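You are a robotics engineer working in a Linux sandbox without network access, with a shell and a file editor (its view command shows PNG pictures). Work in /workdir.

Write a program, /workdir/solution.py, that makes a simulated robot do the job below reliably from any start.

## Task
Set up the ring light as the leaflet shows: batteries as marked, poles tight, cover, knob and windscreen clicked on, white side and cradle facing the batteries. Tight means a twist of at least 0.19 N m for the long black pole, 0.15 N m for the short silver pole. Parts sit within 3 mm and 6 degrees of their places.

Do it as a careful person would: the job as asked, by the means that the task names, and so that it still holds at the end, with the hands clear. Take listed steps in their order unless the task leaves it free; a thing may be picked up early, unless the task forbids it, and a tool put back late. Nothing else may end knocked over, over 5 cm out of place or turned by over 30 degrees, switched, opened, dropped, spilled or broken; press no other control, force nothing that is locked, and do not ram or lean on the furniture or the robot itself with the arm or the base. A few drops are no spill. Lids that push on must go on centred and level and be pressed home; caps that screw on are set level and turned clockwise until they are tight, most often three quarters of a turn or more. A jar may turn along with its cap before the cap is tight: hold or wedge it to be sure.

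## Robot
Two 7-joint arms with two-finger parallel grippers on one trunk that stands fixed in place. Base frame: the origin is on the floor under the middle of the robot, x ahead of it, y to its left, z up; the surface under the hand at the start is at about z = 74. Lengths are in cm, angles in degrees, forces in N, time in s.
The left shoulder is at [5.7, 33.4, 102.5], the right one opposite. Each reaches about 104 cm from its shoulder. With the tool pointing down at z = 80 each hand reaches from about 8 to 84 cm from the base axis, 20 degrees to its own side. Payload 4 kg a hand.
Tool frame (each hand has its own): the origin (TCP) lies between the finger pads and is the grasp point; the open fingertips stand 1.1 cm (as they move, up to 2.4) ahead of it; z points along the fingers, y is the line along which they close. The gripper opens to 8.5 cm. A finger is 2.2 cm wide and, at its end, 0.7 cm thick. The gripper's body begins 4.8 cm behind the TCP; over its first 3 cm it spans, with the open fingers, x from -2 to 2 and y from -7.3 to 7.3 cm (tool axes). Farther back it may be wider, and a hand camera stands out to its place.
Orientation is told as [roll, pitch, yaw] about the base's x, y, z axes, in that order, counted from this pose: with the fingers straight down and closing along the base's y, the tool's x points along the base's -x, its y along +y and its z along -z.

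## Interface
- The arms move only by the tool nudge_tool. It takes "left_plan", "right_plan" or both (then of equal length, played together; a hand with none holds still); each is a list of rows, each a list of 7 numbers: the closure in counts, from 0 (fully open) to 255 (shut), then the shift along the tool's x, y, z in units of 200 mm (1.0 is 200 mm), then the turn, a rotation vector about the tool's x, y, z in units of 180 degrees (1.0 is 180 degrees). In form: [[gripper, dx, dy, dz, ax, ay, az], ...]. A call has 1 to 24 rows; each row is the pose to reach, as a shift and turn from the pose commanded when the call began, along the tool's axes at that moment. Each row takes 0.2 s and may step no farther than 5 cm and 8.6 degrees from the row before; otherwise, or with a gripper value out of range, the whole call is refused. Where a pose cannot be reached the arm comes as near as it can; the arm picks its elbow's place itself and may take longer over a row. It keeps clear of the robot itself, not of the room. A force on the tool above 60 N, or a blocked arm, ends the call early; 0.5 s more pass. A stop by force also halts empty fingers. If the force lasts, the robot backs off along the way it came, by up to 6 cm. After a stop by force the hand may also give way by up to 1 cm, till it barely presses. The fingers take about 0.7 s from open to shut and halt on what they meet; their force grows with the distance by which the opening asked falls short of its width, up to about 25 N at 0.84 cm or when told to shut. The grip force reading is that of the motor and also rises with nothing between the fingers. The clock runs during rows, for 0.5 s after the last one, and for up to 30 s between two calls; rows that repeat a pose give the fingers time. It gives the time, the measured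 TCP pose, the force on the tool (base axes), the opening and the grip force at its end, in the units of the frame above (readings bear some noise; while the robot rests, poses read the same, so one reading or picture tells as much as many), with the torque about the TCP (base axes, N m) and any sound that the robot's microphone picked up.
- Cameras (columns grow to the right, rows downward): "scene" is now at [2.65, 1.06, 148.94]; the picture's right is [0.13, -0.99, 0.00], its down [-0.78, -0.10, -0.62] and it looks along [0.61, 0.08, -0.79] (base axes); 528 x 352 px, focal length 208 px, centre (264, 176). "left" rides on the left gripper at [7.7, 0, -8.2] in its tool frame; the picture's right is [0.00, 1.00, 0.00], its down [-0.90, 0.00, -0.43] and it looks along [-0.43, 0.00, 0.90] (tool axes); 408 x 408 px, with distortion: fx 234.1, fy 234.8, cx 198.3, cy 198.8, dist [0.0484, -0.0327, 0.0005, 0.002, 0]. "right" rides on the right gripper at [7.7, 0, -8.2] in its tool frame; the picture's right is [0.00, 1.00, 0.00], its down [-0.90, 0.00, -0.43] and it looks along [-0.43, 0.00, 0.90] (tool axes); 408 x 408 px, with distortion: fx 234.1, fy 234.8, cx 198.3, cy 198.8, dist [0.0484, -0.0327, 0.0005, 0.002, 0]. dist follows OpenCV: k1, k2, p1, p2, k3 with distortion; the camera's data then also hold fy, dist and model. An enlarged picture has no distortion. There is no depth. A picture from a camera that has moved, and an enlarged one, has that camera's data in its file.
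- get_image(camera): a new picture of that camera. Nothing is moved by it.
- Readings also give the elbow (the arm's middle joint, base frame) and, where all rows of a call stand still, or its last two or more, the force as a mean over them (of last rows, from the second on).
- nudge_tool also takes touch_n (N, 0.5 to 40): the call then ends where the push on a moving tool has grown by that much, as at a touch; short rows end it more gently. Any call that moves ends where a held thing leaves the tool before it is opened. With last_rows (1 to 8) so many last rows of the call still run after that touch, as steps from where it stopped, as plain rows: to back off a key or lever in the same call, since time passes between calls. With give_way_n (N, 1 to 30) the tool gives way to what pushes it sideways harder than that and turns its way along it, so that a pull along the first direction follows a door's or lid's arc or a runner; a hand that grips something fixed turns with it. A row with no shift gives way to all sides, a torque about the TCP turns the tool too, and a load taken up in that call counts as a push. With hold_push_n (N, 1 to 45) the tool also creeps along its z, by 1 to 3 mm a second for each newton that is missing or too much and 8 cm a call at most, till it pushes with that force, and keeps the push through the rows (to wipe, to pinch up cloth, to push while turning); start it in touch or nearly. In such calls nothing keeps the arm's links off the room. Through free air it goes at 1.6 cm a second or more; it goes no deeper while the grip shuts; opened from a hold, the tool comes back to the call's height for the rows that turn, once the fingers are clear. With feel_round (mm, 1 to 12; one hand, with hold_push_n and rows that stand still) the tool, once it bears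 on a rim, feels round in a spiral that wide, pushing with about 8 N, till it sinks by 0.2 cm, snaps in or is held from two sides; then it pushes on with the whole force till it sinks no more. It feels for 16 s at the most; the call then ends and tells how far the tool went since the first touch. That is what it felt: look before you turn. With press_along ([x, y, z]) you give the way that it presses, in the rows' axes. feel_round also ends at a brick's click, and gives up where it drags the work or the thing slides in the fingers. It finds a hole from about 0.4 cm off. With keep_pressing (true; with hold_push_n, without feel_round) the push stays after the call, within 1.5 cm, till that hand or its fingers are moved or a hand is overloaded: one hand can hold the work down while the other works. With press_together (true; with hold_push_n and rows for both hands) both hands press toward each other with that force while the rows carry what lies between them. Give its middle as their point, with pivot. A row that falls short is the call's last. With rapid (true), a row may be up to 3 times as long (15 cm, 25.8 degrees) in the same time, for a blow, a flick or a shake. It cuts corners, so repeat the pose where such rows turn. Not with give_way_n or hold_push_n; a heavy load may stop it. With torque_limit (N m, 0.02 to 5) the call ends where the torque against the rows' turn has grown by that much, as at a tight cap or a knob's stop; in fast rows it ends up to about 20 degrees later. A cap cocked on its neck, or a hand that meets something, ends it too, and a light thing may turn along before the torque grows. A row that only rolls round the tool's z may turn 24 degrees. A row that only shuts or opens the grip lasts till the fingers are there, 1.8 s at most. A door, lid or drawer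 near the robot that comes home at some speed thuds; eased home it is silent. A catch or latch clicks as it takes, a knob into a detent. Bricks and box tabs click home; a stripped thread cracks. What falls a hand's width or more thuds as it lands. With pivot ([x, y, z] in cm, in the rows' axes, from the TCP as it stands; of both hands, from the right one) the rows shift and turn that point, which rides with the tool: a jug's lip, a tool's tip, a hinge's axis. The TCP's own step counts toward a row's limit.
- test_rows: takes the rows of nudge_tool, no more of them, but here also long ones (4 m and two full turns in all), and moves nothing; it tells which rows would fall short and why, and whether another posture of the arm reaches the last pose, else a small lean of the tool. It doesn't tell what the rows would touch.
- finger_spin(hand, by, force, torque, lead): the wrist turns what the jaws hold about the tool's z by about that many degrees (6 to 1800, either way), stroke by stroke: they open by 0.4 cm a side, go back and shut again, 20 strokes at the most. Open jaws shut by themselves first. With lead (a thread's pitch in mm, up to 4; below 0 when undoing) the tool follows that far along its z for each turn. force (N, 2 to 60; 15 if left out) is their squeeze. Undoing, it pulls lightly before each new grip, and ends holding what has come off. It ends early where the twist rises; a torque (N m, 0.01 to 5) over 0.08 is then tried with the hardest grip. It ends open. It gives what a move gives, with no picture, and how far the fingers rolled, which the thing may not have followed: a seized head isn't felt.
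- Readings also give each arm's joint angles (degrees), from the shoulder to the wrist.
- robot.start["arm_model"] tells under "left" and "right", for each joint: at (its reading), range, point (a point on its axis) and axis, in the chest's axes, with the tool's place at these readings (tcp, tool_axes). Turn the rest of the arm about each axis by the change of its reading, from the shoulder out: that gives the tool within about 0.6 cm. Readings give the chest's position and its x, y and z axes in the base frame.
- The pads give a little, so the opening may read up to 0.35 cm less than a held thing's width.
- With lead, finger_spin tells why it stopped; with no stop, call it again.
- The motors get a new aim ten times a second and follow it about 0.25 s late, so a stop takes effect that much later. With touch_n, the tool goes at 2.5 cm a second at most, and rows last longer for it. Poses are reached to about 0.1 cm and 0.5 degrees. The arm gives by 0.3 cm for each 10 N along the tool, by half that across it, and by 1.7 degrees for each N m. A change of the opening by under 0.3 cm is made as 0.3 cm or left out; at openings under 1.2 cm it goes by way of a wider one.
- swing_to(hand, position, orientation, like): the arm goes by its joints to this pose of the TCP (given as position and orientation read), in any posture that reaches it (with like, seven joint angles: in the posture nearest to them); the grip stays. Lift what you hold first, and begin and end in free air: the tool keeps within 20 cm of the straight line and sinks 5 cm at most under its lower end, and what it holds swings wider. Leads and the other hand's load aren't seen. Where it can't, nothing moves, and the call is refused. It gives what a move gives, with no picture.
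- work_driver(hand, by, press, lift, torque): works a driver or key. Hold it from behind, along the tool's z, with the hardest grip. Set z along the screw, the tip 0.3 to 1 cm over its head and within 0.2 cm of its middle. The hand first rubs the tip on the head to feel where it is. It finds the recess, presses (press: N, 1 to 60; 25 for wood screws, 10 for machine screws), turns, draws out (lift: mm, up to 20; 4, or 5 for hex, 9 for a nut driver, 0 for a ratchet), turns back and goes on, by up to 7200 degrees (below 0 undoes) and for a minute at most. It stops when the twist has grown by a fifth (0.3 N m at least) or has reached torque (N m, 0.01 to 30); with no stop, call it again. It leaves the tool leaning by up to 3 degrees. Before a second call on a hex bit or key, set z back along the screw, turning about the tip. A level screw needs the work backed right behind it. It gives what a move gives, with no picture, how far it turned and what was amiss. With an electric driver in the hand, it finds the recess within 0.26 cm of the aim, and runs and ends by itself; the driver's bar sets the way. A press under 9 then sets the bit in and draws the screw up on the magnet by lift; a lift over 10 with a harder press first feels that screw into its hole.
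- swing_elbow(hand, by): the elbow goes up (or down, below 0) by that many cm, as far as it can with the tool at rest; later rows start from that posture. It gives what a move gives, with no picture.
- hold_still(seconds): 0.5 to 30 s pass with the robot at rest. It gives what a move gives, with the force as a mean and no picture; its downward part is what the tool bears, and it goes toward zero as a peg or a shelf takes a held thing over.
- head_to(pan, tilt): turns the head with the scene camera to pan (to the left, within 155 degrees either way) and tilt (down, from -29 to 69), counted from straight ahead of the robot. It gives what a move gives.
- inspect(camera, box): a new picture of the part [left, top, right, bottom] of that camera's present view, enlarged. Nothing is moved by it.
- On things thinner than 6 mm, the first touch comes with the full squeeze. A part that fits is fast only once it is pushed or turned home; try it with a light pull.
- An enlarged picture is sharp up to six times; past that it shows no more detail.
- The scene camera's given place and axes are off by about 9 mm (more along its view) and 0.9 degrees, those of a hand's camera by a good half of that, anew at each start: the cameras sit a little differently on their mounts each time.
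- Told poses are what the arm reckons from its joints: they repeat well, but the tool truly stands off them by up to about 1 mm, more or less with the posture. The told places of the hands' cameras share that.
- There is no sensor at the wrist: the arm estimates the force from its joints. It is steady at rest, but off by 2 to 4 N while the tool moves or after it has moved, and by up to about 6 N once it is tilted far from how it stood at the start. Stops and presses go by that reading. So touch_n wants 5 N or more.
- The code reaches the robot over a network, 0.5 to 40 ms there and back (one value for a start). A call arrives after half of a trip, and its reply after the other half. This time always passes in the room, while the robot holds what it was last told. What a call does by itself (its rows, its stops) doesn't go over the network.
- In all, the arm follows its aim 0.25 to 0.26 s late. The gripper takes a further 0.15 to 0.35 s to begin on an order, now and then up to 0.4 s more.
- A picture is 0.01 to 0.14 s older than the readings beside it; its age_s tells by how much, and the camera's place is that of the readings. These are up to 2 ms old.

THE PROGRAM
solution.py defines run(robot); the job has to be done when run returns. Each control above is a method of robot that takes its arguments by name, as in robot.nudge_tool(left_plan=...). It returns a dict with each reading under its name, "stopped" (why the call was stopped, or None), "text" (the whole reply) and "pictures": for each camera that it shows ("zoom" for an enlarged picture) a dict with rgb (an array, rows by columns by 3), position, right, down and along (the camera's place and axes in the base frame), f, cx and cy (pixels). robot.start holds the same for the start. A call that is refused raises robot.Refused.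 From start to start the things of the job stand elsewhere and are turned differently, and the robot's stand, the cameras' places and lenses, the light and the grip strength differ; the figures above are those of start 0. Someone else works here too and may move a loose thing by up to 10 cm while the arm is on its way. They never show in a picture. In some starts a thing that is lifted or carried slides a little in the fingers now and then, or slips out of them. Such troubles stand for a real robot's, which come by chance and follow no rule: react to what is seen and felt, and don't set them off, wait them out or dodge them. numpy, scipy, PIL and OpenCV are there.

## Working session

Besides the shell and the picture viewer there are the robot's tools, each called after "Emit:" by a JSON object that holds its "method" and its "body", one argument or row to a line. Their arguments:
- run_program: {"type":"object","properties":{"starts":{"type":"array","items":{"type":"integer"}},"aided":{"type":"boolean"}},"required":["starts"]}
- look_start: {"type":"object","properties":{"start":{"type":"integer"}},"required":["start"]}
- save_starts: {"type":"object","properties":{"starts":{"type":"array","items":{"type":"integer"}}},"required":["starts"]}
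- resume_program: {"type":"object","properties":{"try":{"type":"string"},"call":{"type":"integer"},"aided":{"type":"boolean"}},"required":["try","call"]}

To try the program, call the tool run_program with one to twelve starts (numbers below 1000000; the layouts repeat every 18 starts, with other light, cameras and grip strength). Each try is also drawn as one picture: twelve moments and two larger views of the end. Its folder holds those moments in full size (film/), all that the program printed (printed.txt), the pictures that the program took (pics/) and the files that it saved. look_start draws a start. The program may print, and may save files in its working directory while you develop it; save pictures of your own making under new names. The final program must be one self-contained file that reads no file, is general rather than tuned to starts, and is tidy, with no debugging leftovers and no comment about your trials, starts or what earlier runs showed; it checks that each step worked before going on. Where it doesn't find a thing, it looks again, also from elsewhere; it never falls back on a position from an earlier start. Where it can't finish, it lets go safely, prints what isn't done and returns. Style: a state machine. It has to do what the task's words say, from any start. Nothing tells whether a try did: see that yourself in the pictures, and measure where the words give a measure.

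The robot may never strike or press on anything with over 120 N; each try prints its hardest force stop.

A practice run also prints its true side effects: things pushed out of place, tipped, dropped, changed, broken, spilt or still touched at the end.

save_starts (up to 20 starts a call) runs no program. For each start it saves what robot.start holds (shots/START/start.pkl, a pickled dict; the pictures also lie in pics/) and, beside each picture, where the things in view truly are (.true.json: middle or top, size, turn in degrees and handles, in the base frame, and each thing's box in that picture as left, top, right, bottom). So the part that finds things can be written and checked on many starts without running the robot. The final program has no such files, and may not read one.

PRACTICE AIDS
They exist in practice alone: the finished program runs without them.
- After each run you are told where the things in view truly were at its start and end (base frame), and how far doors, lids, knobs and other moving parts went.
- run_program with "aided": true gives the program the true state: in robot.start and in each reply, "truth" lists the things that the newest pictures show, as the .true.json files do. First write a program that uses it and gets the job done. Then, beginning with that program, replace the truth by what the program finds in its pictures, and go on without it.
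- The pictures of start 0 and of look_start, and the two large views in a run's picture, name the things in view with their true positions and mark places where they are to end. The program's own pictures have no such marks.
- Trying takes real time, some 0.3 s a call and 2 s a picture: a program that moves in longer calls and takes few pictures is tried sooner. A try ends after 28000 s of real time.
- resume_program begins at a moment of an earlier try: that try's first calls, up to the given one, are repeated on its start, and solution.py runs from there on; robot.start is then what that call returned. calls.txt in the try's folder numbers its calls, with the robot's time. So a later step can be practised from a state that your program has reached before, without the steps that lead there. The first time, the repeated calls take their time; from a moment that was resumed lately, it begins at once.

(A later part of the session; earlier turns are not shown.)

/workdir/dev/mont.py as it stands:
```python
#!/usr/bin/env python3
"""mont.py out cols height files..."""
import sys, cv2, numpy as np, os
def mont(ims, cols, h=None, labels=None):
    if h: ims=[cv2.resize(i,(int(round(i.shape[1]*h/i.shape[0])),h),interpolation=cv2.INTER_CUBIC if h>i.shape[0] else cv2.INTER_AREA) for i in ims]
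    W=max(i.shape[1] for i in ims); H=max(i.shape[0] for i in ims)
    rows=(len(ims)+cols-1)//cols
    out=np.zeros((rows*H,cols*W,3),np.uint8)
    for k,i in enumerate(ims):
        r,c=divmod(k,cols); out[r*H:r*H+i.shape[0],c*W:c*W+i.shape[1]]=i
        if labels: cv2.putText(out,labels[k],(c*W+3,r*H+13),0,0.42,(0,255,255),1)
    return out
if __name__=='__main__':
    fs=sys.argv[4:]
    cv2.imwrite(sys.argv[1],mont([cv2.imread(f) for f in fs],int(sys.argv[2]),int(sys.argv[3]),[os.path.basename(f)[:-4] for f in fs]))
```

```bash
cd /workdir && cp -r src v/src_027 && cp solution.py v/solution_027.py && ls runs/027_start53 && ls runs/027_start53/pics | wc -l && tail -n 5 runs/027_start53/calls.txt | cut -c1-200; cat dev/rp.py; cat dev/harness.py
```

```text
calls.txt
film
film.png
pics
printed.txt
solution.py
752
932 1425.9 s nudge_tool
933 1429.2 s nudge_tool
934 1429.2 s inspect
935 1429.2 s inspect
936 1429.3 s inspect
"""offline access to recorded tries"""
import os
os.environ['OMP_NUM_THREADS']=os.environ['OPENBLAS_NUM_THREADS']='1'
import glob,sys
sys.path.insert(0,'/workdir/dev')
from mont import mont
for f in sorted(glob.glob('/workdir/src/*.py'))+['/workdir/dev/harness.py']: exec(compile(open(f).read(),f,'exec'))
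def folder(run): return glob.glob(f'/workdir/runs/{run}' if '_' in run else f'/workdir/runs/{run}_*')[0]
def states(run): return [os.path.basename(f)[1:-4] for f in sorted(glob.glob(folder(run)+'/rec/s*'))]
def job(run,call,state=''):
    fs=[f for f in sorted(glob.glob(folder(run)+f'/rec/s*{state}.pkl'),key=os.path.getmtime) if int(os.path.basename(f)[1:5])<=call]
    return load_job(fs[-1])
def view(run,call,J):
    name,c,read,truth=pickle.load(open(folder(run)+'/rec/v%04d.pkl'%call,'rb')); c['rgb']=cv2.imdecode(c['rgb'],1)
    J.link.readings=read; _D.truth=_D.truth+truth; return View(J.eyes.cameras[name],c,J.arms)
def views(run,call,J,count=None):
    """the next group of consecutive pictures after a call"""
    cs=[c for c in sorted(int(f[-8:-4]) for f in glob.glob(folder(run)+'/rec/v*')) if c>call]; _D.truth=[]
    return [view(run,c,J) for i,c in enumerate(cs) if (i<count if count else c==cs[0]+i)]
def draw(v,bodies,around=None,r=6,size=300,others=()):
    im=v.rgb[:,:,::-1].copy(); k=1; o=np.zeros(2)
    if around is not None:
        p,z=v.project(np.array(around,float)); w=r*v.f/z; k=size/2/w; o=p-w
        im=cv2.warpAffine(im,np.array([[k,0,-k*o[0]],[0,k,-k*o[1]]]),(size,size),flags=cv2.INTER_CUBIC)
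    for b in bodies:
        for s in sightings([b],[v],[*bodies,*others]):
            for u in (v.project(apply(b.pose,s.points))[0]-o)*k: cv2.circle(im,(int(u[0]*16),int(u[1]*16)),12,(255,0,255),-1,cv2.LINE_AA,4)
    return im
def why(arm,start,goal,bodies,balls,other,n=6):
    hang=max((balls[:,3]-balls[:,:3]@p[2,:3]).max() for p in(start,goal))
    for vias in itertools.islice(detours(start,goal,hang,False),n):
        P=path_over(arm,start,goal,vias); g=clearance(bodies,P,balls,3.); a=arm_gaps(arm,P,other,other.pose); s=arm.strain(P)
        print(len(P),'strain inf',np.flatnonzero(np.isinf(s))[[0,-1]] if np.isinf(s).any() else None,'gaps',g[[0,g.argmin(),-1]],g.argmin(),'arm',a[[0,a.argmin(),-1]])


# ---- development harness
import os, pickle, time, glob, traceback, sys, copy
np.set_printoptions(precision=2, suppress=True, linewidth=220)
cv2.setNumThreads(1)
_NAMES={'ring light foot':'foot','crossbar':'crossbar','small light ring':'ring','phone cradle':'cradle','microphone':'microphone','battery':'battery','battery cover':'cover','dimmer knob':'knob','long black pole':'black pole','short silver pole':'silver pole','foam windscreen':'windscreen','battery parts board':'board','ring parts board':'board'}
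class _D: file=None; calls=0; truth=[]; t=0; t0=time.time(); pics=0; stop=None; job=None
def log(*a,quiet=False):
    if not quiet: print(*a,file=_D.file or sys.stdout,flush=True)
def pose_text(p): return '%s %s'%(p[:3,3].round(2),turn_of(p).round(1))
def describe(b):
    if hasattr(b,'grip'):
        T=b; pick=T.part.pose@T.grip; put=T.target@invert(T.held)
        return '%s %s final=%s cost %.1f w %.1f tilt %.0f>%.0f grip %s pick %s put %s'%(T.part.name,T.arm.side,T.final,T.cost,T.width,angle_between(pick[:3,2],-EZ),angle_between(put[:3,2],-EZ),T.grip[:3,3],pick[:3,3],put[:3,3])
    s='%s yaw %.1f tilt %.1f'%(b.centre,heading(b.pose[:,2 if abs(b.pose[2,2])<.7 else 0]),angle_between(b.pose[:3,2],EZ))
    c=[t for t in _D.truth if _NAMES.get(t['name'])==b.name]
    if c:
        t=min(c,key=lambda t:length(t['centre']-b.centre)); s+=' | err %s yaw %d tilt %d'%(b.centre-t['centre'],t['yaw'],t['tilt'])
    return s
class _Proxy:
    def __init__(s,robot): s._r=robot; s.Refused=robot.Refused; s.start=robot.start
    def __getattr__(s,name):
        def call(**k):
            _D.calls+=1
            try: r=getattr(s._r,name)(**k)
            except s.Refused as e: log('      #%d REFUSED'%_D.calls,name,e); raise
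            if name=='inspect':
                new=r.get('truth') or []
                if r.get('t',0)-_D.t>.01 or _D.moved: _D.truth=[]
                _D.moved=False; _D.t=r.get('t',0)+5; _D.truth+=new
                c=dict(r['pictures']['zoom']); c['rgb']=cv2.imencode('.png',c['rgb'])[1]
                pickle.dump((k['camera'],c,_plain(_D.job.link.readings),new),open('rec/v%04d.pkl'%_D.calls,'wb'))
            elif name=='test_rows':
                if 'fall short' in r['text']: log('      #%d test'%_D.calls,r['text'][:200])
            else:
                _D.moved=True
                h=k.get('hand') or ('left' if 'left_plan' in k else 'right'); o={a:(round(b,2) if isinstance(b,float) else b) for a,b in k.items() if a in('touch_n','hold_push_n','feel_round','torque')}
                log('      #%d %s %s%s t=%.0f'%(_D.calls,name[:5],h[0],len(k.get(h+'_plan','')) or '',r['t']),o or '',np.array(r[h+'_position']),'F',np.array(r[h+'_contact_force']),'w',r[h+'_opening'],r[h+'_grasp_force'],r.get('heard') or '',r.get('fingers rolled') or '',(r['stopped'] or '').replace('the force on the tool changed by as much as was asked','TOUCH|').split('|')[0][:150])
            return r
        return call
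_D.moved=True; _ALL=STEPS
def _plain(r): return {k:v for k,v in r.items() if k not in('pictures','text','truth')}
class _Pk(pickle.Pickler):
    def persistent_id(s,o):
        if isinstance(o,_Proxy): return ('robot',)
        if isinstance(o,Step): return ('step',[x is o for x in _ALL].index(True))
        if isinstance(o,State): return ('state',o.name)
        if isinstance(o,Shape):
            for k,v in SHAPES.items():
                if v is o: return ('shape',k)
        if isinstance(o,type) and globals().get(o.__name__) is o: return ('class',o.__name__)
class _Up(pickle.Unpickler):
    def persistent_load(s,p):
        return s.robot if p[0]=='robot' else _ALL[p[1]] if p[0]=='step' else State[p[1]] if p[0]=='state' else SHAPES[p[1]] if p[0]=='shape' else globals()[p[1]]
def load_job(f,robot=None):
    u=_Up(open(f,'rb')); u.robot=robot; J=u.load(); J.scene.__dict__.setdefault('phantoms',[]); J.__dict__.setdefault('previous',None); return J
def checkpoint(job):
    log('%s %s call %d t=%.0f real %.0f'%(job.state.name,job.step and job.step.name,_D.calls,job.link.readings['t'],time.time()-_D.t0))
    job.link.readings=_plain(job.link.readings)
    for l in job.eyes.lenses.values(): l['rgb']=np.zeros(l['rgb'].shape[:2]+(0,))
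    _Pk(open('rec/s%04d_%s.pkl'%(_D.calls,job.state.name),'wb')).dump(job)
    if time.time()-_D.t0>2100 or os.path.exists('/workdir/STOP') or os.path.exists('STOP') or STOP_AT and len(job.done)>=STOP_AT or job.setbacks>=QUIT_AT and job.state==State.RECOVER: raise KeyboardInterrupt
_print=print
def print(*a,**k):
    if 'file' in k or not _D.file or ', ' not in str(a[0])[:12]: _print(*a,**k)
    if 'file' not in k and _D.file: log('!!',*a)
_follow=Arm.follow; _D.dropped=set()
def _drop_follow(arm,poses,**k):
    J=_D.job
    if J and J.state==State.CARRY and arm is J.transfer.arm and J.transfer.part not in _D.dropped:
        _D.dropped.add(J.transfer.part); dice=np.random.default_rng()
        if dice.random()<DROPS.get(J.transfer.part.name,DROPS.get('*',0)):
            n=int(dice.integers(1,min(len(poses),26)+1)); _follow(arm,poses[:n]); c=arm.closure
            arm.set_opening(arm.opening+1.2); arm.set_opening(WIDE_OPEN*(1-c/255)); arm.play(arm.still_rows(3))
            raise Setback('TEST DROP %s'%arm.pose[:3,3].round())
    return _follow(arm,poses,**k)
Arm.follow=_drop_follow
def run(robot):
    _D.file=open('log.txt','w'); _D.t0=time.time(); os.makedirs('rec',exist_ok=True); proxy=_Proxy(robot)
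    if robot.start['t']>1:
        f=RESUME; job=load_job(f,proxy); _D.calls=int(os.path.basename(f)[1:5])
        log('resume',f,job.link.readings['t'],robot.start['t'])
        if 'left_position' in robot.start: job.link.readings=robot.start
    else: job=Job(proxy)
    _D.job=job
    try: job.run()
    except KeyboardInterrupt: print('halted',len(job.done))
    except Exception: log(traceback.format_exc()); print('CRASH',traceback.format_exc()[-400:])
    log('END real %.0f'%(time.time()-_D.t0))
```

View /workdir/runs/027_start53/film.png

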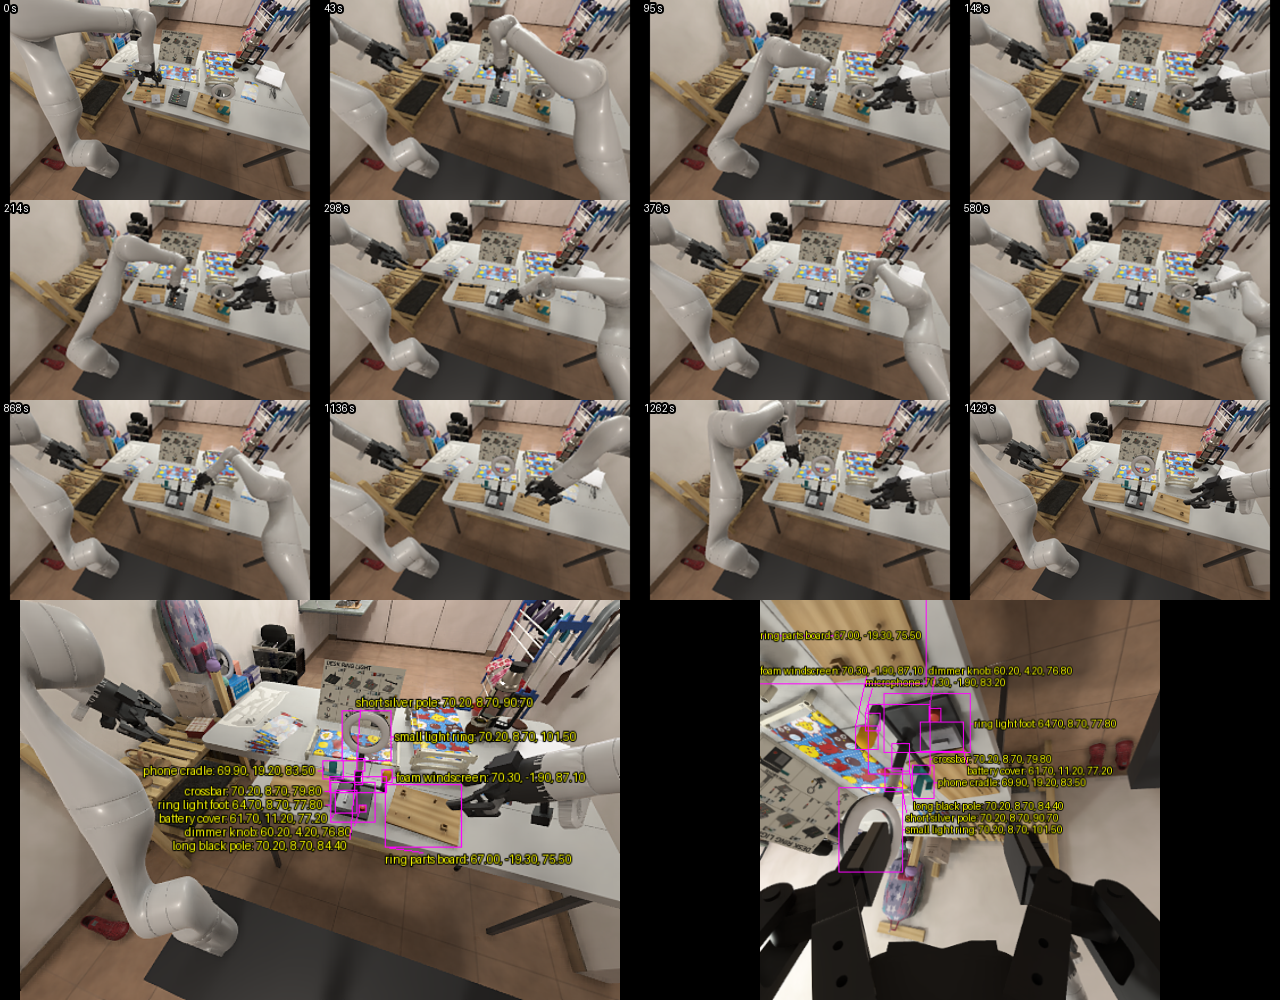

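```bash
cd /workdir && awk '$2>1080 && $2<1165' runs/027_start53/calls.txt | awk '{printf "%s:%s:%s ", $1,$2,substr($4,1,3)}'; echo; ls runs/027_start53/pics | sed -n '1,8p'; cat dev/mont.py; cat src/d_view.py
```

```text
700:1082.1:nud 701:1082.1:ins 702:1082.1:tes 703:1084.6:nud 704:1084.6:ins 705:1084.6:tes 706:1088.2:nud 707:1092.2:nud 708:1092.2:ins 709:1092.2:tes 710:1095.6:nud 711:1098.7:nud 712:1098.7:ins 713:1098.7:ins 714:1098.7:ins 715:1106.5:tes 716:1108.0:nud 717:1108.0:ins 718:1108.1:tes 719:1111.4:nud 720:1111.4:ins 721:1111.4:tes 722:1112.9:nud 723:1112.9:ins 724:1112.9:tes 725:1116.0:nud 726:1116.1:ins 727:1116.1:tes 728:1119.6:nud 729:1122.9:nud 730:1122.9:ins 731:1122.9:tes 732:1124.7:nud 733:1124.7:ins 734:1124.7:tes 735:1127.6:nud 736:1127.6:ins 737:1127.6:tes 738:1129.3:nud 739:1129.3:ins 740:1129.3:tes 741:1132.8:nud 742:1132.8:ins 743:1132.9:tes 744:1136.2:nud 745:1139.3:nud 746:1139.3:ins 747:1139.3:ins 748:1139.3:ins 
000_left.json
000_left.png
000_right.json
000_right.png
000_scene.json
000_scene.png
001_zoom.json
001_zoom.png
#!/usr/bin/env python3
"""mont.py out cols height files..."""
import sys, cv2, numpy as np, os
def mont(ims, cols, h=None, labels=None):
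    if h: ims=[cv2.resize(i,(int(round(i.shape[1]*h/i.shape[0])),h),interpolation=cv2.INTER_CUBIC if h>i.shape[0] else cv2.INTER_AREA) for i in ims]
    W=max(i.shape[1] for i in ims); H=max(i.shape[0] for i in ims)
    rows=(len(ims)+cols-1)//cols
    out=np.zeros((rows*H,cols*W,3),np.uint8)
    for k,i in enumerate(ims):
        r,c=divmod(k,cols); out[r*H:r*H+i.shape[0],c*W:c*W+i.shape[1]]=i
        if labels: cv2.putText(out,labels[k],(c*W+3,r*H+13),0,0.42,(0,255,255),1)
    return out
if __name__=='__main__':
    fs=sys.argv[4:]
    cv2.imwrite(sys.argv[1],mont([cv2.imread(f) for f in fs],int(sys.argv[2]),int(sys.argv[3]),[os.path.basename(f)[:-4] for f in fs]))


# ----------------------------------------------------------------------------- pictures

# For each colour: its ln(red / green) and ln(blue / green), their spread, and the
# brightness (white is 1) at which it is ruled out and at which it is fully likely.
COLOURS = {
    'green': ((-0.55, -0.36), 0.20, (0.05, 0.15)),
    'orange': ((0.55, -0.72), 0.19, (0.15, 0.30)),
    'red': ((0.95, -0.27), 0.28, (0.15, 0.30)),
    'yellow': ((0.28, -1.50), 0.40, (0.20, 0.40)),
    'teal': ((-0.90, 0.00), 0.27, (0.05, 0.15)),
    'wood': ((0.175, -0.33), 0.09, (0.15, 0.35)),
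    'grey': ((0.00, 0.07), 0.04, (0.25, 0.45)),
    'white': ((0.00, 0.00), 0.15, (0.35, 0.55)),
    'dark': ((0.02, -0.03), 0.17, (0.72, 0.42)),
    'metal': ((0.05, -0.10), 0.50, (0.10, 0.40)),
}
DIRECTIONS = 8


class Camera:
    """What is learnt of a camera: how far it sits off its told place, and how it shows white."""

    def __init__(self, name):
        self.name, self.error, self.whites = name, np.zeros(6), []

    def learn_white(self, rgb):
        pixels = rgb[::4, ::4].reshape(-1, 3) + 4.0
        tint = length(np.log(pixels[:, [0, 2]] / pixels[:, 1:2]))
        pale = pixels[(tint < 0.2) & (pixels[:, 1] > 100) & (pixels.max(axis=1) < 250)]
        if len(pale) > 500:
            self.whites.append(np.median(pale / pale[:, 1:2], axis=0) * np.median(pale[:, 1]))

    @property
    def white(self):
        return np.median(self.whites, axis=0) if self.whites else np.full(3, 175.0)


def told_pose(name, picture, arms):
    """A camera's pose as the robot tells it, with z along its view and x to the picture's right."""
    if name in arms:
        return arms[name].pose @ CAMERA_MOUNT
    return frame_along(picture['along'], picture['right'], picture['position'])


class View:
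    """An enlarged (so undistorted) picture, and how the robot stood when it was taken."""

    def __init__(self, camera, picture, arms):
        self.camera, self.rgb, self.f = camera, picture['rgb'], float(picture['f'])
        self.middle = np.array([picture['cx'], picture['cy']]) - 0.5
        self.size = np.array(self.rgb.shape[1::-1])
        self.offset, self.maps = np.zeros(6), {}
        self.balls = np.vstack([arm.balls() for arm in arms.values()])
        self.told = told_pose(camera.name, picture, arms)

    @property
    def pose(self):
        return self.told @ nudge(self.camera.error + self.offset)

    def project(self, points):
        """The pixels of points and their depths."""
        local = apply(invert(self.pose), points)
        return local[..., :2] / np.maximum(local[..., 2:], 0.1) * self.f + self.middle, local[..., 2]

    def contains(self, pixels, border=3):
        return np.all((pixels > border) & (pixels < self.size - 1 - border), axis=-1)

    def at(self, image, pixels):
        index = np.clip(np.rint(pixels), 0, self.size - 1).astype(int)
        return image[index[..., 1], index[..., 0]]

    def sees(self, points, bodies=()):
        """Per point: whether it is in the picture and hidden neither by the robot nor by the bodies."""
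        pixels, depth = self.project(points)
        seen = self.contains(pixels) & (depth > 2) & (depth < self.at(self.robot_depth, pixels))
        eye = self.pose[:3, 3]
        for body in bodies:
            if seen.any():
                seen[seen] = ~body.hides(points[seen] + 0.3 * unit(eye - points[seen]), eye, 0.03)
        return seen

    def robot_depth(self):
        """Per pixel: the depth at which the robot itself is in the way."""
        depth = np.full(self.rgb.shape[:2], 1e3, np.float32)
        centres, radii = apply(invert(self.pose), self.balls[:, :3]), self.balls[:, 3] + 0.1
        angles = np.pi * spread(1.0, 0.14)
        for index in np.argsort(-centres[:, 2]):
            centre, radius = centres[index], radii[index]
            if centre[2] > 0.5 and length(centre) > radius + 1:
                across, shrink = unit(np.cross(centre, EX)), 1 - (radius / length(centre)) ** 2
                circle = np.outer(np.cos(angles), across) + np.outer(np.sin(angles), np.cross(unit(centre), across))
                rim = centre * shrink + radius * np.sqrt(shrink) * circle
                pixels = rim[:, :2] / np.maximum(rim[:, 2:], 0.3) * self.f + self.middle
                cv2.fillConvexPoly(depth, np.clip(np.rint(pixels), -9000, 9000).astype(np.int32),
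                                   float(centre[2] - radius))
        return depth

    def tone(self):
        return cv2.GaussianBlur(np.sqrt(self.rgb + np.float32(10)), (0, 0), 0.8)

    def likely(self, colour):
        """Per pixel: how well it matches a colour, from 0 to 1."""
        if colour not in self.maps and colour in COLOURS:
            centre, scatter, brightness = COLOURS[colour]
            rgb = (self.tone ** 2 - 6) / self.camera.white.astype(np.float32)
            miss = sum((np.log(rgb[..., channel] / rgb[..., 1]) - value) ** 2
                       for channel, value in zip((0, 2), centre))
            self.maps[colour] = np.exp(-0.5 * miss / scatter ** 2) * ramp(rgb.max(axis=2), *brightness)
        return self.maps.get(colour, np.broadcast_to(np.float32(1), self.rgb.shape[:2]))

    def edge_maps(self, reach):
        """Per direction and pixel: how clear an edge lies within reach pixels, from 0 to 255."""
        if reach not in self.maps:
            dx, dy = (cv2.Sobel(self.tone, -1, *order, scale=1 / 8) for order in ((1, 0), (0, 1)))
            xx, xy, yy = dot(dx, dx), dot(dx, dy), dot(dy, dy)
            angles = np.pi * np.arange(DIRECTIONS, dtype=np.float32) / DIRECTIONS
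            slopes = np.array([np.sqrt(np.abs(c * c * xx + 2 * c * s * xy + s * s * yy))
                               for c, s in zip(np.cos(angles), np.sin(angles))])
            across = np.maximum(slopes - np.roll(slopes, DIRECTIONS // 2, axis=0) - 0.03, 0)
            disc = cv2.getStructuringElement(cv2.MORPH_ELLIPSE, (2 * reach - 1,) * 2)
            self.maps[reach] = np.array([
                cv2.GaussianBlur(cv2.dilate((255 * edge / (edge + 0.12)).astype(np.uint8), disc), (0, 0), reach / 2)
                for edge in across])
        return self.maps[reach]

    def busy(self):
        """Per pixel: how many edges lie around it, from 0 to 1."""
        return self.edge_maps(6).mean(axis=0) / 160

    def nearest_edges(self, pixels, normals, scatter):
        """Per sample: how far along its normal the picture's edge lies, and how sure that is."""
        steps = np.arange(-int(3 * scatter + 3), int(3 * scatter + 4))
        spots = (pixels[:, None] + steps[:, None] * normals[:, None]).astype(np.float32)
        along = (normals[:, None, ::-1] * (-1.5, 1.5)).astype(np.float32)
        profile = sum(cv2.remap(self.tone, spots + side * along, None, cv2.INTER_LINEAR,
                                borderMode=cv2.BORDER_REPLICATE) for side in (-1, 0, 1)) / 3
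        slope = length(profile[:, 2:] - profile[:, :-2]) / 2
        before, here, after = slope[:, :-2], slope[:, 1:-1], slope[:, 2:]
        peak = (here >= before) & (here > after) & (here > 0.08)
        offset = steps[2:-2] + np.where(peak, (before - after) / np.minimum(before - 2 * here + after, -1e-6) / 2, 0)
        weight = peak * here ** 2 / (here ** 2 + 0.09) * np.exp(-0.5 * (offset / scatter) ** 2)
        total = weight.sum(axis=1)
        return (weight * offset).sum(axis=1) / (total + 1e-9), total / (total + 0.2)


class Eyes:
    """Takes enlarged pictures with the head's and the hands' cameras."""

    def __init__(self, link, arms):
        self.link, self.arms, self.lenses = link, arms, link.robot.start['pictures']
        self.cameras = {name: Camera(name) for name in ('scene', *arms)}
        eye, along = (np.array(self.lenses['scene'][key]) for key in ('position', 'along'))
        self.gaze = eye + along * (TABLE_HEIGHT - eye[2]) / along[2]

    def shoot(self, name, box):
        reply = self.link.call('inspect', camera=name, box=[int(round(value)) for value in box])
        return View(self.cameras[name], reply['pictures']['zoom'], self.arms)

    def wide(self, name):
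        return self.shoot(name, (0, 0, *self.lenses[name]['rgb'].shape[1::-1]))

    def zoomed(self, point, radius, names=None):
        """Views of a ball, one from each camera that faces it."""
        views = []
        for name in names or self.cameras:
            lens = self.lenses[name]
            local = apply(invert(told_pose(name, lens, self.arms)), point)
            size, scale = np.array(lens['rgb'].shape[1::-1]), lens['f'] / max(local[2], 0.1)
            pixel = local[:2] * scale + (lens['cx'], lens['cy'])
            if np.all(np.abs(pixel - size / 2) < 0.55 * size):
                half = size * np.clip(radius * scale / size[1], 1 / 12, 1 / 2)
                middle = np.clip(pixel, half, size - half)
                views.append(self.shoot(name, (*middle - half, *middle + half)))
        return views

    def overview(self):
        """The head's views of the left and right half of the work."""
        return [view for side in SIDES.values()
                for view in self.zoomed((60, self.gaze[1] + 24 * side, TABLE_HEIGHT + 2), 23, ['scene'])]


# ----------------------------------------------------------------------------- fitting shapes to edges

# How far a pose may stray in a fit: along and about the axes, as standard deviations.
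FREE = (1.0, 1.0, 1.0, 15, 15, 15)
LEVEL = (1.0, 1.0, 0.02, 0.1, 0.1, 15)
FIXED = (1e-3,) * 6
MOUNT_SLACK = (0.5, 0.5, 0.7, 0.7, 0.7, 0.7)
VIEW_SLACK = {'cameras': (0.03, 0.03, 0.03, 0.06, 0.06, 0.06), 'views': (0.08, 0.08, 0.08, 0.15, 0.15, 0.15)}
NARROWING = (0.35, 0.25, 0.18, 0.12, 0.08, 0.05, 0.04)


class Sighting:
    """The edges of one body that one view shows."""

    def __init__(self, body, view, others=()):
        self.body, self.view = body, view
        index, points, normals, outline = body.shape.visible_edges(apply(invert(body.pose), view.pose[:3, 3]))
        seen = view.sees(apply(body.pose, points), [other for other in others if other is not body])
        self.points, self.normals = points[seen], normals[seen]
        self.tangents, self.colours = body.shape.rows[index[seen], 3:6], body.shape.colours[index[seen]]
        self.votes = outline[seen] * np.where(body.shape.kinds[index[seen]] == 'mouth', 3, 1)

    def measure(self, scatter):
        """Per sample: the edge's miss in pixels, its weight, and its gradients by body and camera pose."""
        view, camera = self.view, self.view.pose
        relative = invert(camera) @ self.body.pose
        local = apply(relative, self.points)
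        across = np.cross(local, self.tangents @ relative[:3, :3].T)
        scale = view.f / local[:, 2:]
        gradient = across / length(across[:, :2])[:, None] * scale
        miss, sure = view.nearest_edges(local[:, :2] * scale + view.middle, unit(across[:, :2]),
                                        max(0.9, scatter * scale.mean()))
        placed = gradient @ camera[:3, :3].T
        lever = apply(self.body.pose, self.points) - self.body.centre
        return (miss, sure, np.hstack([placed, np.radians(np.cross(lever, placed))]),
                -np.hstack([gradient, np.radians(np.cross(local, gradient))]), max(0.8, 0.035 * scale.mean()))

    def agreement(self):
        """Per outline sample: how well the picture bears it out with an edge and the right colour."""
        miss, sure, _, _, noise = self.measure(0.06)
        inside = self.view.project(apply(self.body.pose, self.points - 0.27 * self.normals))[0]
        colour = np.zeros(len(miss))
        for name in set(self.colours):
            colour[self.colours == name] = self.view.at(self.view.likely(name), inside[self.colours == name])
        edge = np.minimum(sure / 0.7, 1) * np.exp(-0.25 * (miss / noise) ** 2)
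        return np.repeat(edge * (0.3 + 0.7 * colour), self.votes)


def sightings(bodies, views, others):
    found = [Sighting(body, view, others) for body in bodies for view in views if within_view(body, view)]
    return [sighting for sighting in found if len(sighting.points) > 4]


def within_view(body, view):
    pixel, depth = view.project(body.centre)
    return depth > 3 and view.contains(pixel, -view.f * body.shape.radius / depth)


def support(body, views, others=()):
    """How well the views bear out a body's pose, from 0 to 1, and on how many edge samples that rests."""
    votes = np.concatenate([[], *[sighting.agreement() for sighting in sightings([body], views, others)]])
    return votes.sum() / (len(votes) + 4), len(votes)


def stiffness(slack, axes=np.eye(3)):
    """The information matrix of a slack that is given along some axes."""
    both = np.kron(np.eye(2), axes)
    return both @ np.diag(1 / np.square(slack)) @ both.T


def fit(priors, views, others=(), scatters=NARROWING, adjust=None):
    """Moves bodies onto the edges in the views.

    priors maps each body to the stiffness that ties it to its present pose. With adjust='views'
    each view's pose is fitted as well, and with adjust='cameras' mainly the cameras' mounts.
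    """
    cameras = list(dict.fromkeys(view.camera for view in views)) if adjust == 'cameras' else []
    free = [*priors, *(views if adjust else ()), *cameras]
    slots = {thing: np.arange(6) + 6 * number for number, thing in enumerate(free)}
    strayed = {body: np.zeros(6) for body in priors}
    for number, scatter in enumerate(scatters):
        if number % 3 == 0:
            seen = sightings(priors, views, dict.fromkeys([*priors, *others]))
        normal, target = np.zeros((6 * len(free),) * 2), np.zeros(6 * len(free))
        for sighting in seen:
            miss, sure, by_body, by_camera, noise = sighting.measure(scatter)
            terms = [(slots[thing], gradient) for thing, gradient in (
                (sighting.body, by_body), (sighting.view, by_camera), (sighting.view.camera, by_camera))
                if thing in slots]
            columns, gradients = np.concatenate([t[0] for t in terms]), np.hstack([t[1] for t in terms])
            weighted = gradients.T * sure / (3 * noise ** 2)
            normal[np.ix_(columns, columns)] += weighted @ gradients
            target[columns] += weighted @ miss
        ties = [(body, priors[body], strayed[body]) for body in priors]
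        ties += [(view, stiffness(VIEW_SLACK[adjust]), view.offset) for view in views if adjust]
        ties += [(camera, stiffness(MOUNT_SLACK), camera.error) for camera in cameras]
        for thing, tie, state in ties:
            normal[np.ix_(slots[thing], slots[thing])] += tie
            target[slots[thing]] -= tie @ state
        step = np.linalg.solve(normal, target)
        for thing, _, state in ties:
            state += step[slots[thing]]
        for body in priors:
            change = step[slots[body]]
            body.pose = shift(*change[:3]) @ turned_about(body.pose, body.centre, change[3:])
```

```bash
cd /workdir && awk '$2>1000 && $2<1075' runs/027_start53/calls.txt | awk '{printf "%s:%s:%s ", $1,$2,substr($4,1,3)}'; echo; ls runs/027_start53/pics | grep png | sed -n '255,300p' | tr '\n' ' '; cat src/b_shapes.py | sed -n '100,160p'
```

```text
645:1022.2:nud 646:1022.3:tes 647:1027.5:nud 648:1027.5:ins 649:1027.6:ins 650:1027.6:ins 651:1029.0:tes 652:1030.4:nud 653:1033.3:nud 654:1036.2:nud 655:1037.5:nud 656:1038.9:nud 657:1039.0:tes 658:1042.0:nud 659:1044.7:nud 660:1044.7:ins 661:1044.8:ins 662:1044.8:ins 663:1046.9:nud 664:1046.9:ins 665:1046.9:ins 666:1046.9:ins 667:1048.7:nud 668:1051.4:nud 669:1053.4:nud 670:1056.1:nud 671:1056.1:ins 672:1056.2:ins 673:1056.2:ins 674:1056.8:tes 675:1059.9:nud 676:1063.0:nud 677:1063.0:ins 678:1063.1:ins 679:1063.1:ins 680:1063.8:ins 681:1063.9:ins 682:1063.9:ins 683:1064.6:ins 684:1064.6:ins 685:1064.6:ins 686:1065.4:tes 687:1067.1:nud 688:1067.1:ins 689:1067.1:tes 690:1070.2:nud 691:1070.2:ins 692:1070.3:tes 693:1071.9:nud 694:1071.9:ins 695:1071.9:tes 
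639_zoom.png 658_zoom.png 662_zoom.png 665_zoom.png 668_zoom.png 672_zoom.png 675_zoom.png 678_zoom.png 681_zoom.png 684_zoom.png 688_zoom.png 689_zoom.png 690_zoom.png 695_zoom.png 696_zoom.png 697_zoom.png 707_zoom.png 708_zoom.png 709_zoom.png 711_zoom.png 712_zoom.png 713_zoom.png 718_zoom.png 719_zoom.png 720_zoom.png 724_zoom.png 725_zoom.png 726_zoom.png 727_zoom.png 728_zoom.png 729_zoom.png 730_zoom.png 731_zoom.png 732_zoom.png 735_zoom.png 738_zoom.png 741_zoom.png 744_zoom.png 749_zoom.png 752_zoom.png 756_zoom.png 760_zoom.png 761_zoom.png 762_zoom.png 765_zoom.png 768_zoom.png     if name not in SYMMETRY:
        return frame_along(pose[:3, 2], like[:3, 0], pose[:3, 3])
    return max(pose @ spins(name), key=lambda option: option[:3, 0] @ like[:3, 0])


@dataclasses.dataclass(frozen=True, eq=False)
class Step:
    """One part's step on the leaflet."""
    name: str
    seat: np.ndarray  # the part's pose in the foot's axes
    depth: float  # how far it slides into or onto its seat
    parent: str = 'foot'
    proud: float = 0.0  # how high it stands until it is clicked or screwed home
    click: float = 0.0  # the push that clicks it home, in N
    twist: float = 0.0  # the twist at which it is tight, in N m


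STEPS = (
    *[Step('battery', shift(*bay, 2.33) @ turn(90 * EY) @ shift(z=-2.5), 1.2, proud=0.4, click=14)
      for bay in BAYS],
    Step('cover', shift(*BAYS[1], PLATE_TOP), 1.5, proud=0.12, click=27),
    Step('knob', shift(*KNOB_SHAFT, 1.9), 1.2, proud=0.12, click=27),
    Step('crossbar', shift(*POST, 4.6), 3.0),
    Step('black pole', shift(*POST, 6.2), 1.4, proud=0.37, twist=0.19),
    Step('silver pole', shift(*POST, 13.25), 1.4, 'black pole', proud=0.37, twist=0.15),
    Step('cradle', shift(-SOCKET_OFFSET, POST[1], 5.0), 2.0, 'crossbar'),
    Step('microphone', shift(SOCKET_OFFSET, POST[1], 5.0), 2.0, 'crossbar'),
    Step('windscreen', shift(SOCKET_OFFSET, POST[1], 11.2), 2.2, 'microphone', proud=0.3, click=11),
    Step('ring', shift(*POST, 18.3), 2.0, 'silver pole'),
)


# ----------------------------------------------------------------------------- the gripper

WIDE_OPEN = 8.5
CAMERA_MOUNT = frame_along((-0.43, 0, 0.9028), EY, (7.67, 0, -8.1))


def fingertip(opening):
    """How far the fingertips stand ahead of the TCP."""
    return np.sqrt(5.715 ** 2 - (opening / 2 - 0.52) ** 2) - 3.26


@functools.lru_cache(maxsize=256)
def hand_balls(opening):
    """Balls (x, y, z, radius in the tool frame) that fill the gripper, its camera and the wrist."""
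    half, tip = opening / 2, fingertip(opening)
    knuckle = np.array([half + 2.5, tip - 5.3])
    hinge = np.array([5.8 + 0.07 * opening, -7.0 - 0.235 * opening])
    finger = [(x, half + 0.33, tip - z, 0.35) for x in (-0.75, -0.25, 0.25, 0.75)
              for z in (0.35, 0.9, 1.5, 2.1, 2.7, 3.4)]
    finger += [(0, half + 0.7, tip - z, 0.7) for z in (1.35, 1.95, 2.6, 3.3, 4.0)]
    links = ((np.array([half + 0.85, tip - 4.7]), np.array([1.3, -8.0])), (knuckle, hinge))
    finger += [(x, *(a + share * (b - a)), 0.95) for a, b in links
               for share in (0, 0.33, 0.67, 1) for x in (-0.8, 0.8)]
    finger += [(0, 0.6, -6.6, 1.9), (0, 1.6, -6.6, 1.9), (0, 3.0, -8.8, 2.1),
               (-4.2, 0.6, -9.4, 1.8), (-4.2, 0.6, -11.3, 1.8),
               (6.0, 2.7, -14.3, 2.8), (6.0, 2.7, -16.5, 2.8)]
    middle = [(8.15, 0, -9.9, 2.2), (5.8, 0, -11.2, 1.8), (0, 0, -11.8, 4.0)]
    middle += [(0, 0, -z, 4.4) for z in (14.5, 18)] + [(0, 0, -z, 5.3) for z in (22, 26.5, 31)]
    return np.array(finger + [(x, -y, z, radius) for x, y, z, radius in finger] + middle)
```

```bash
cd /workdir && python dev/mont.py v/a.png 3 330 $(for i in 724 725 726 727 728 729; do echo runs/027_start53/pics/${i}_zoom.png; done)
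```

```text
(no output)
```

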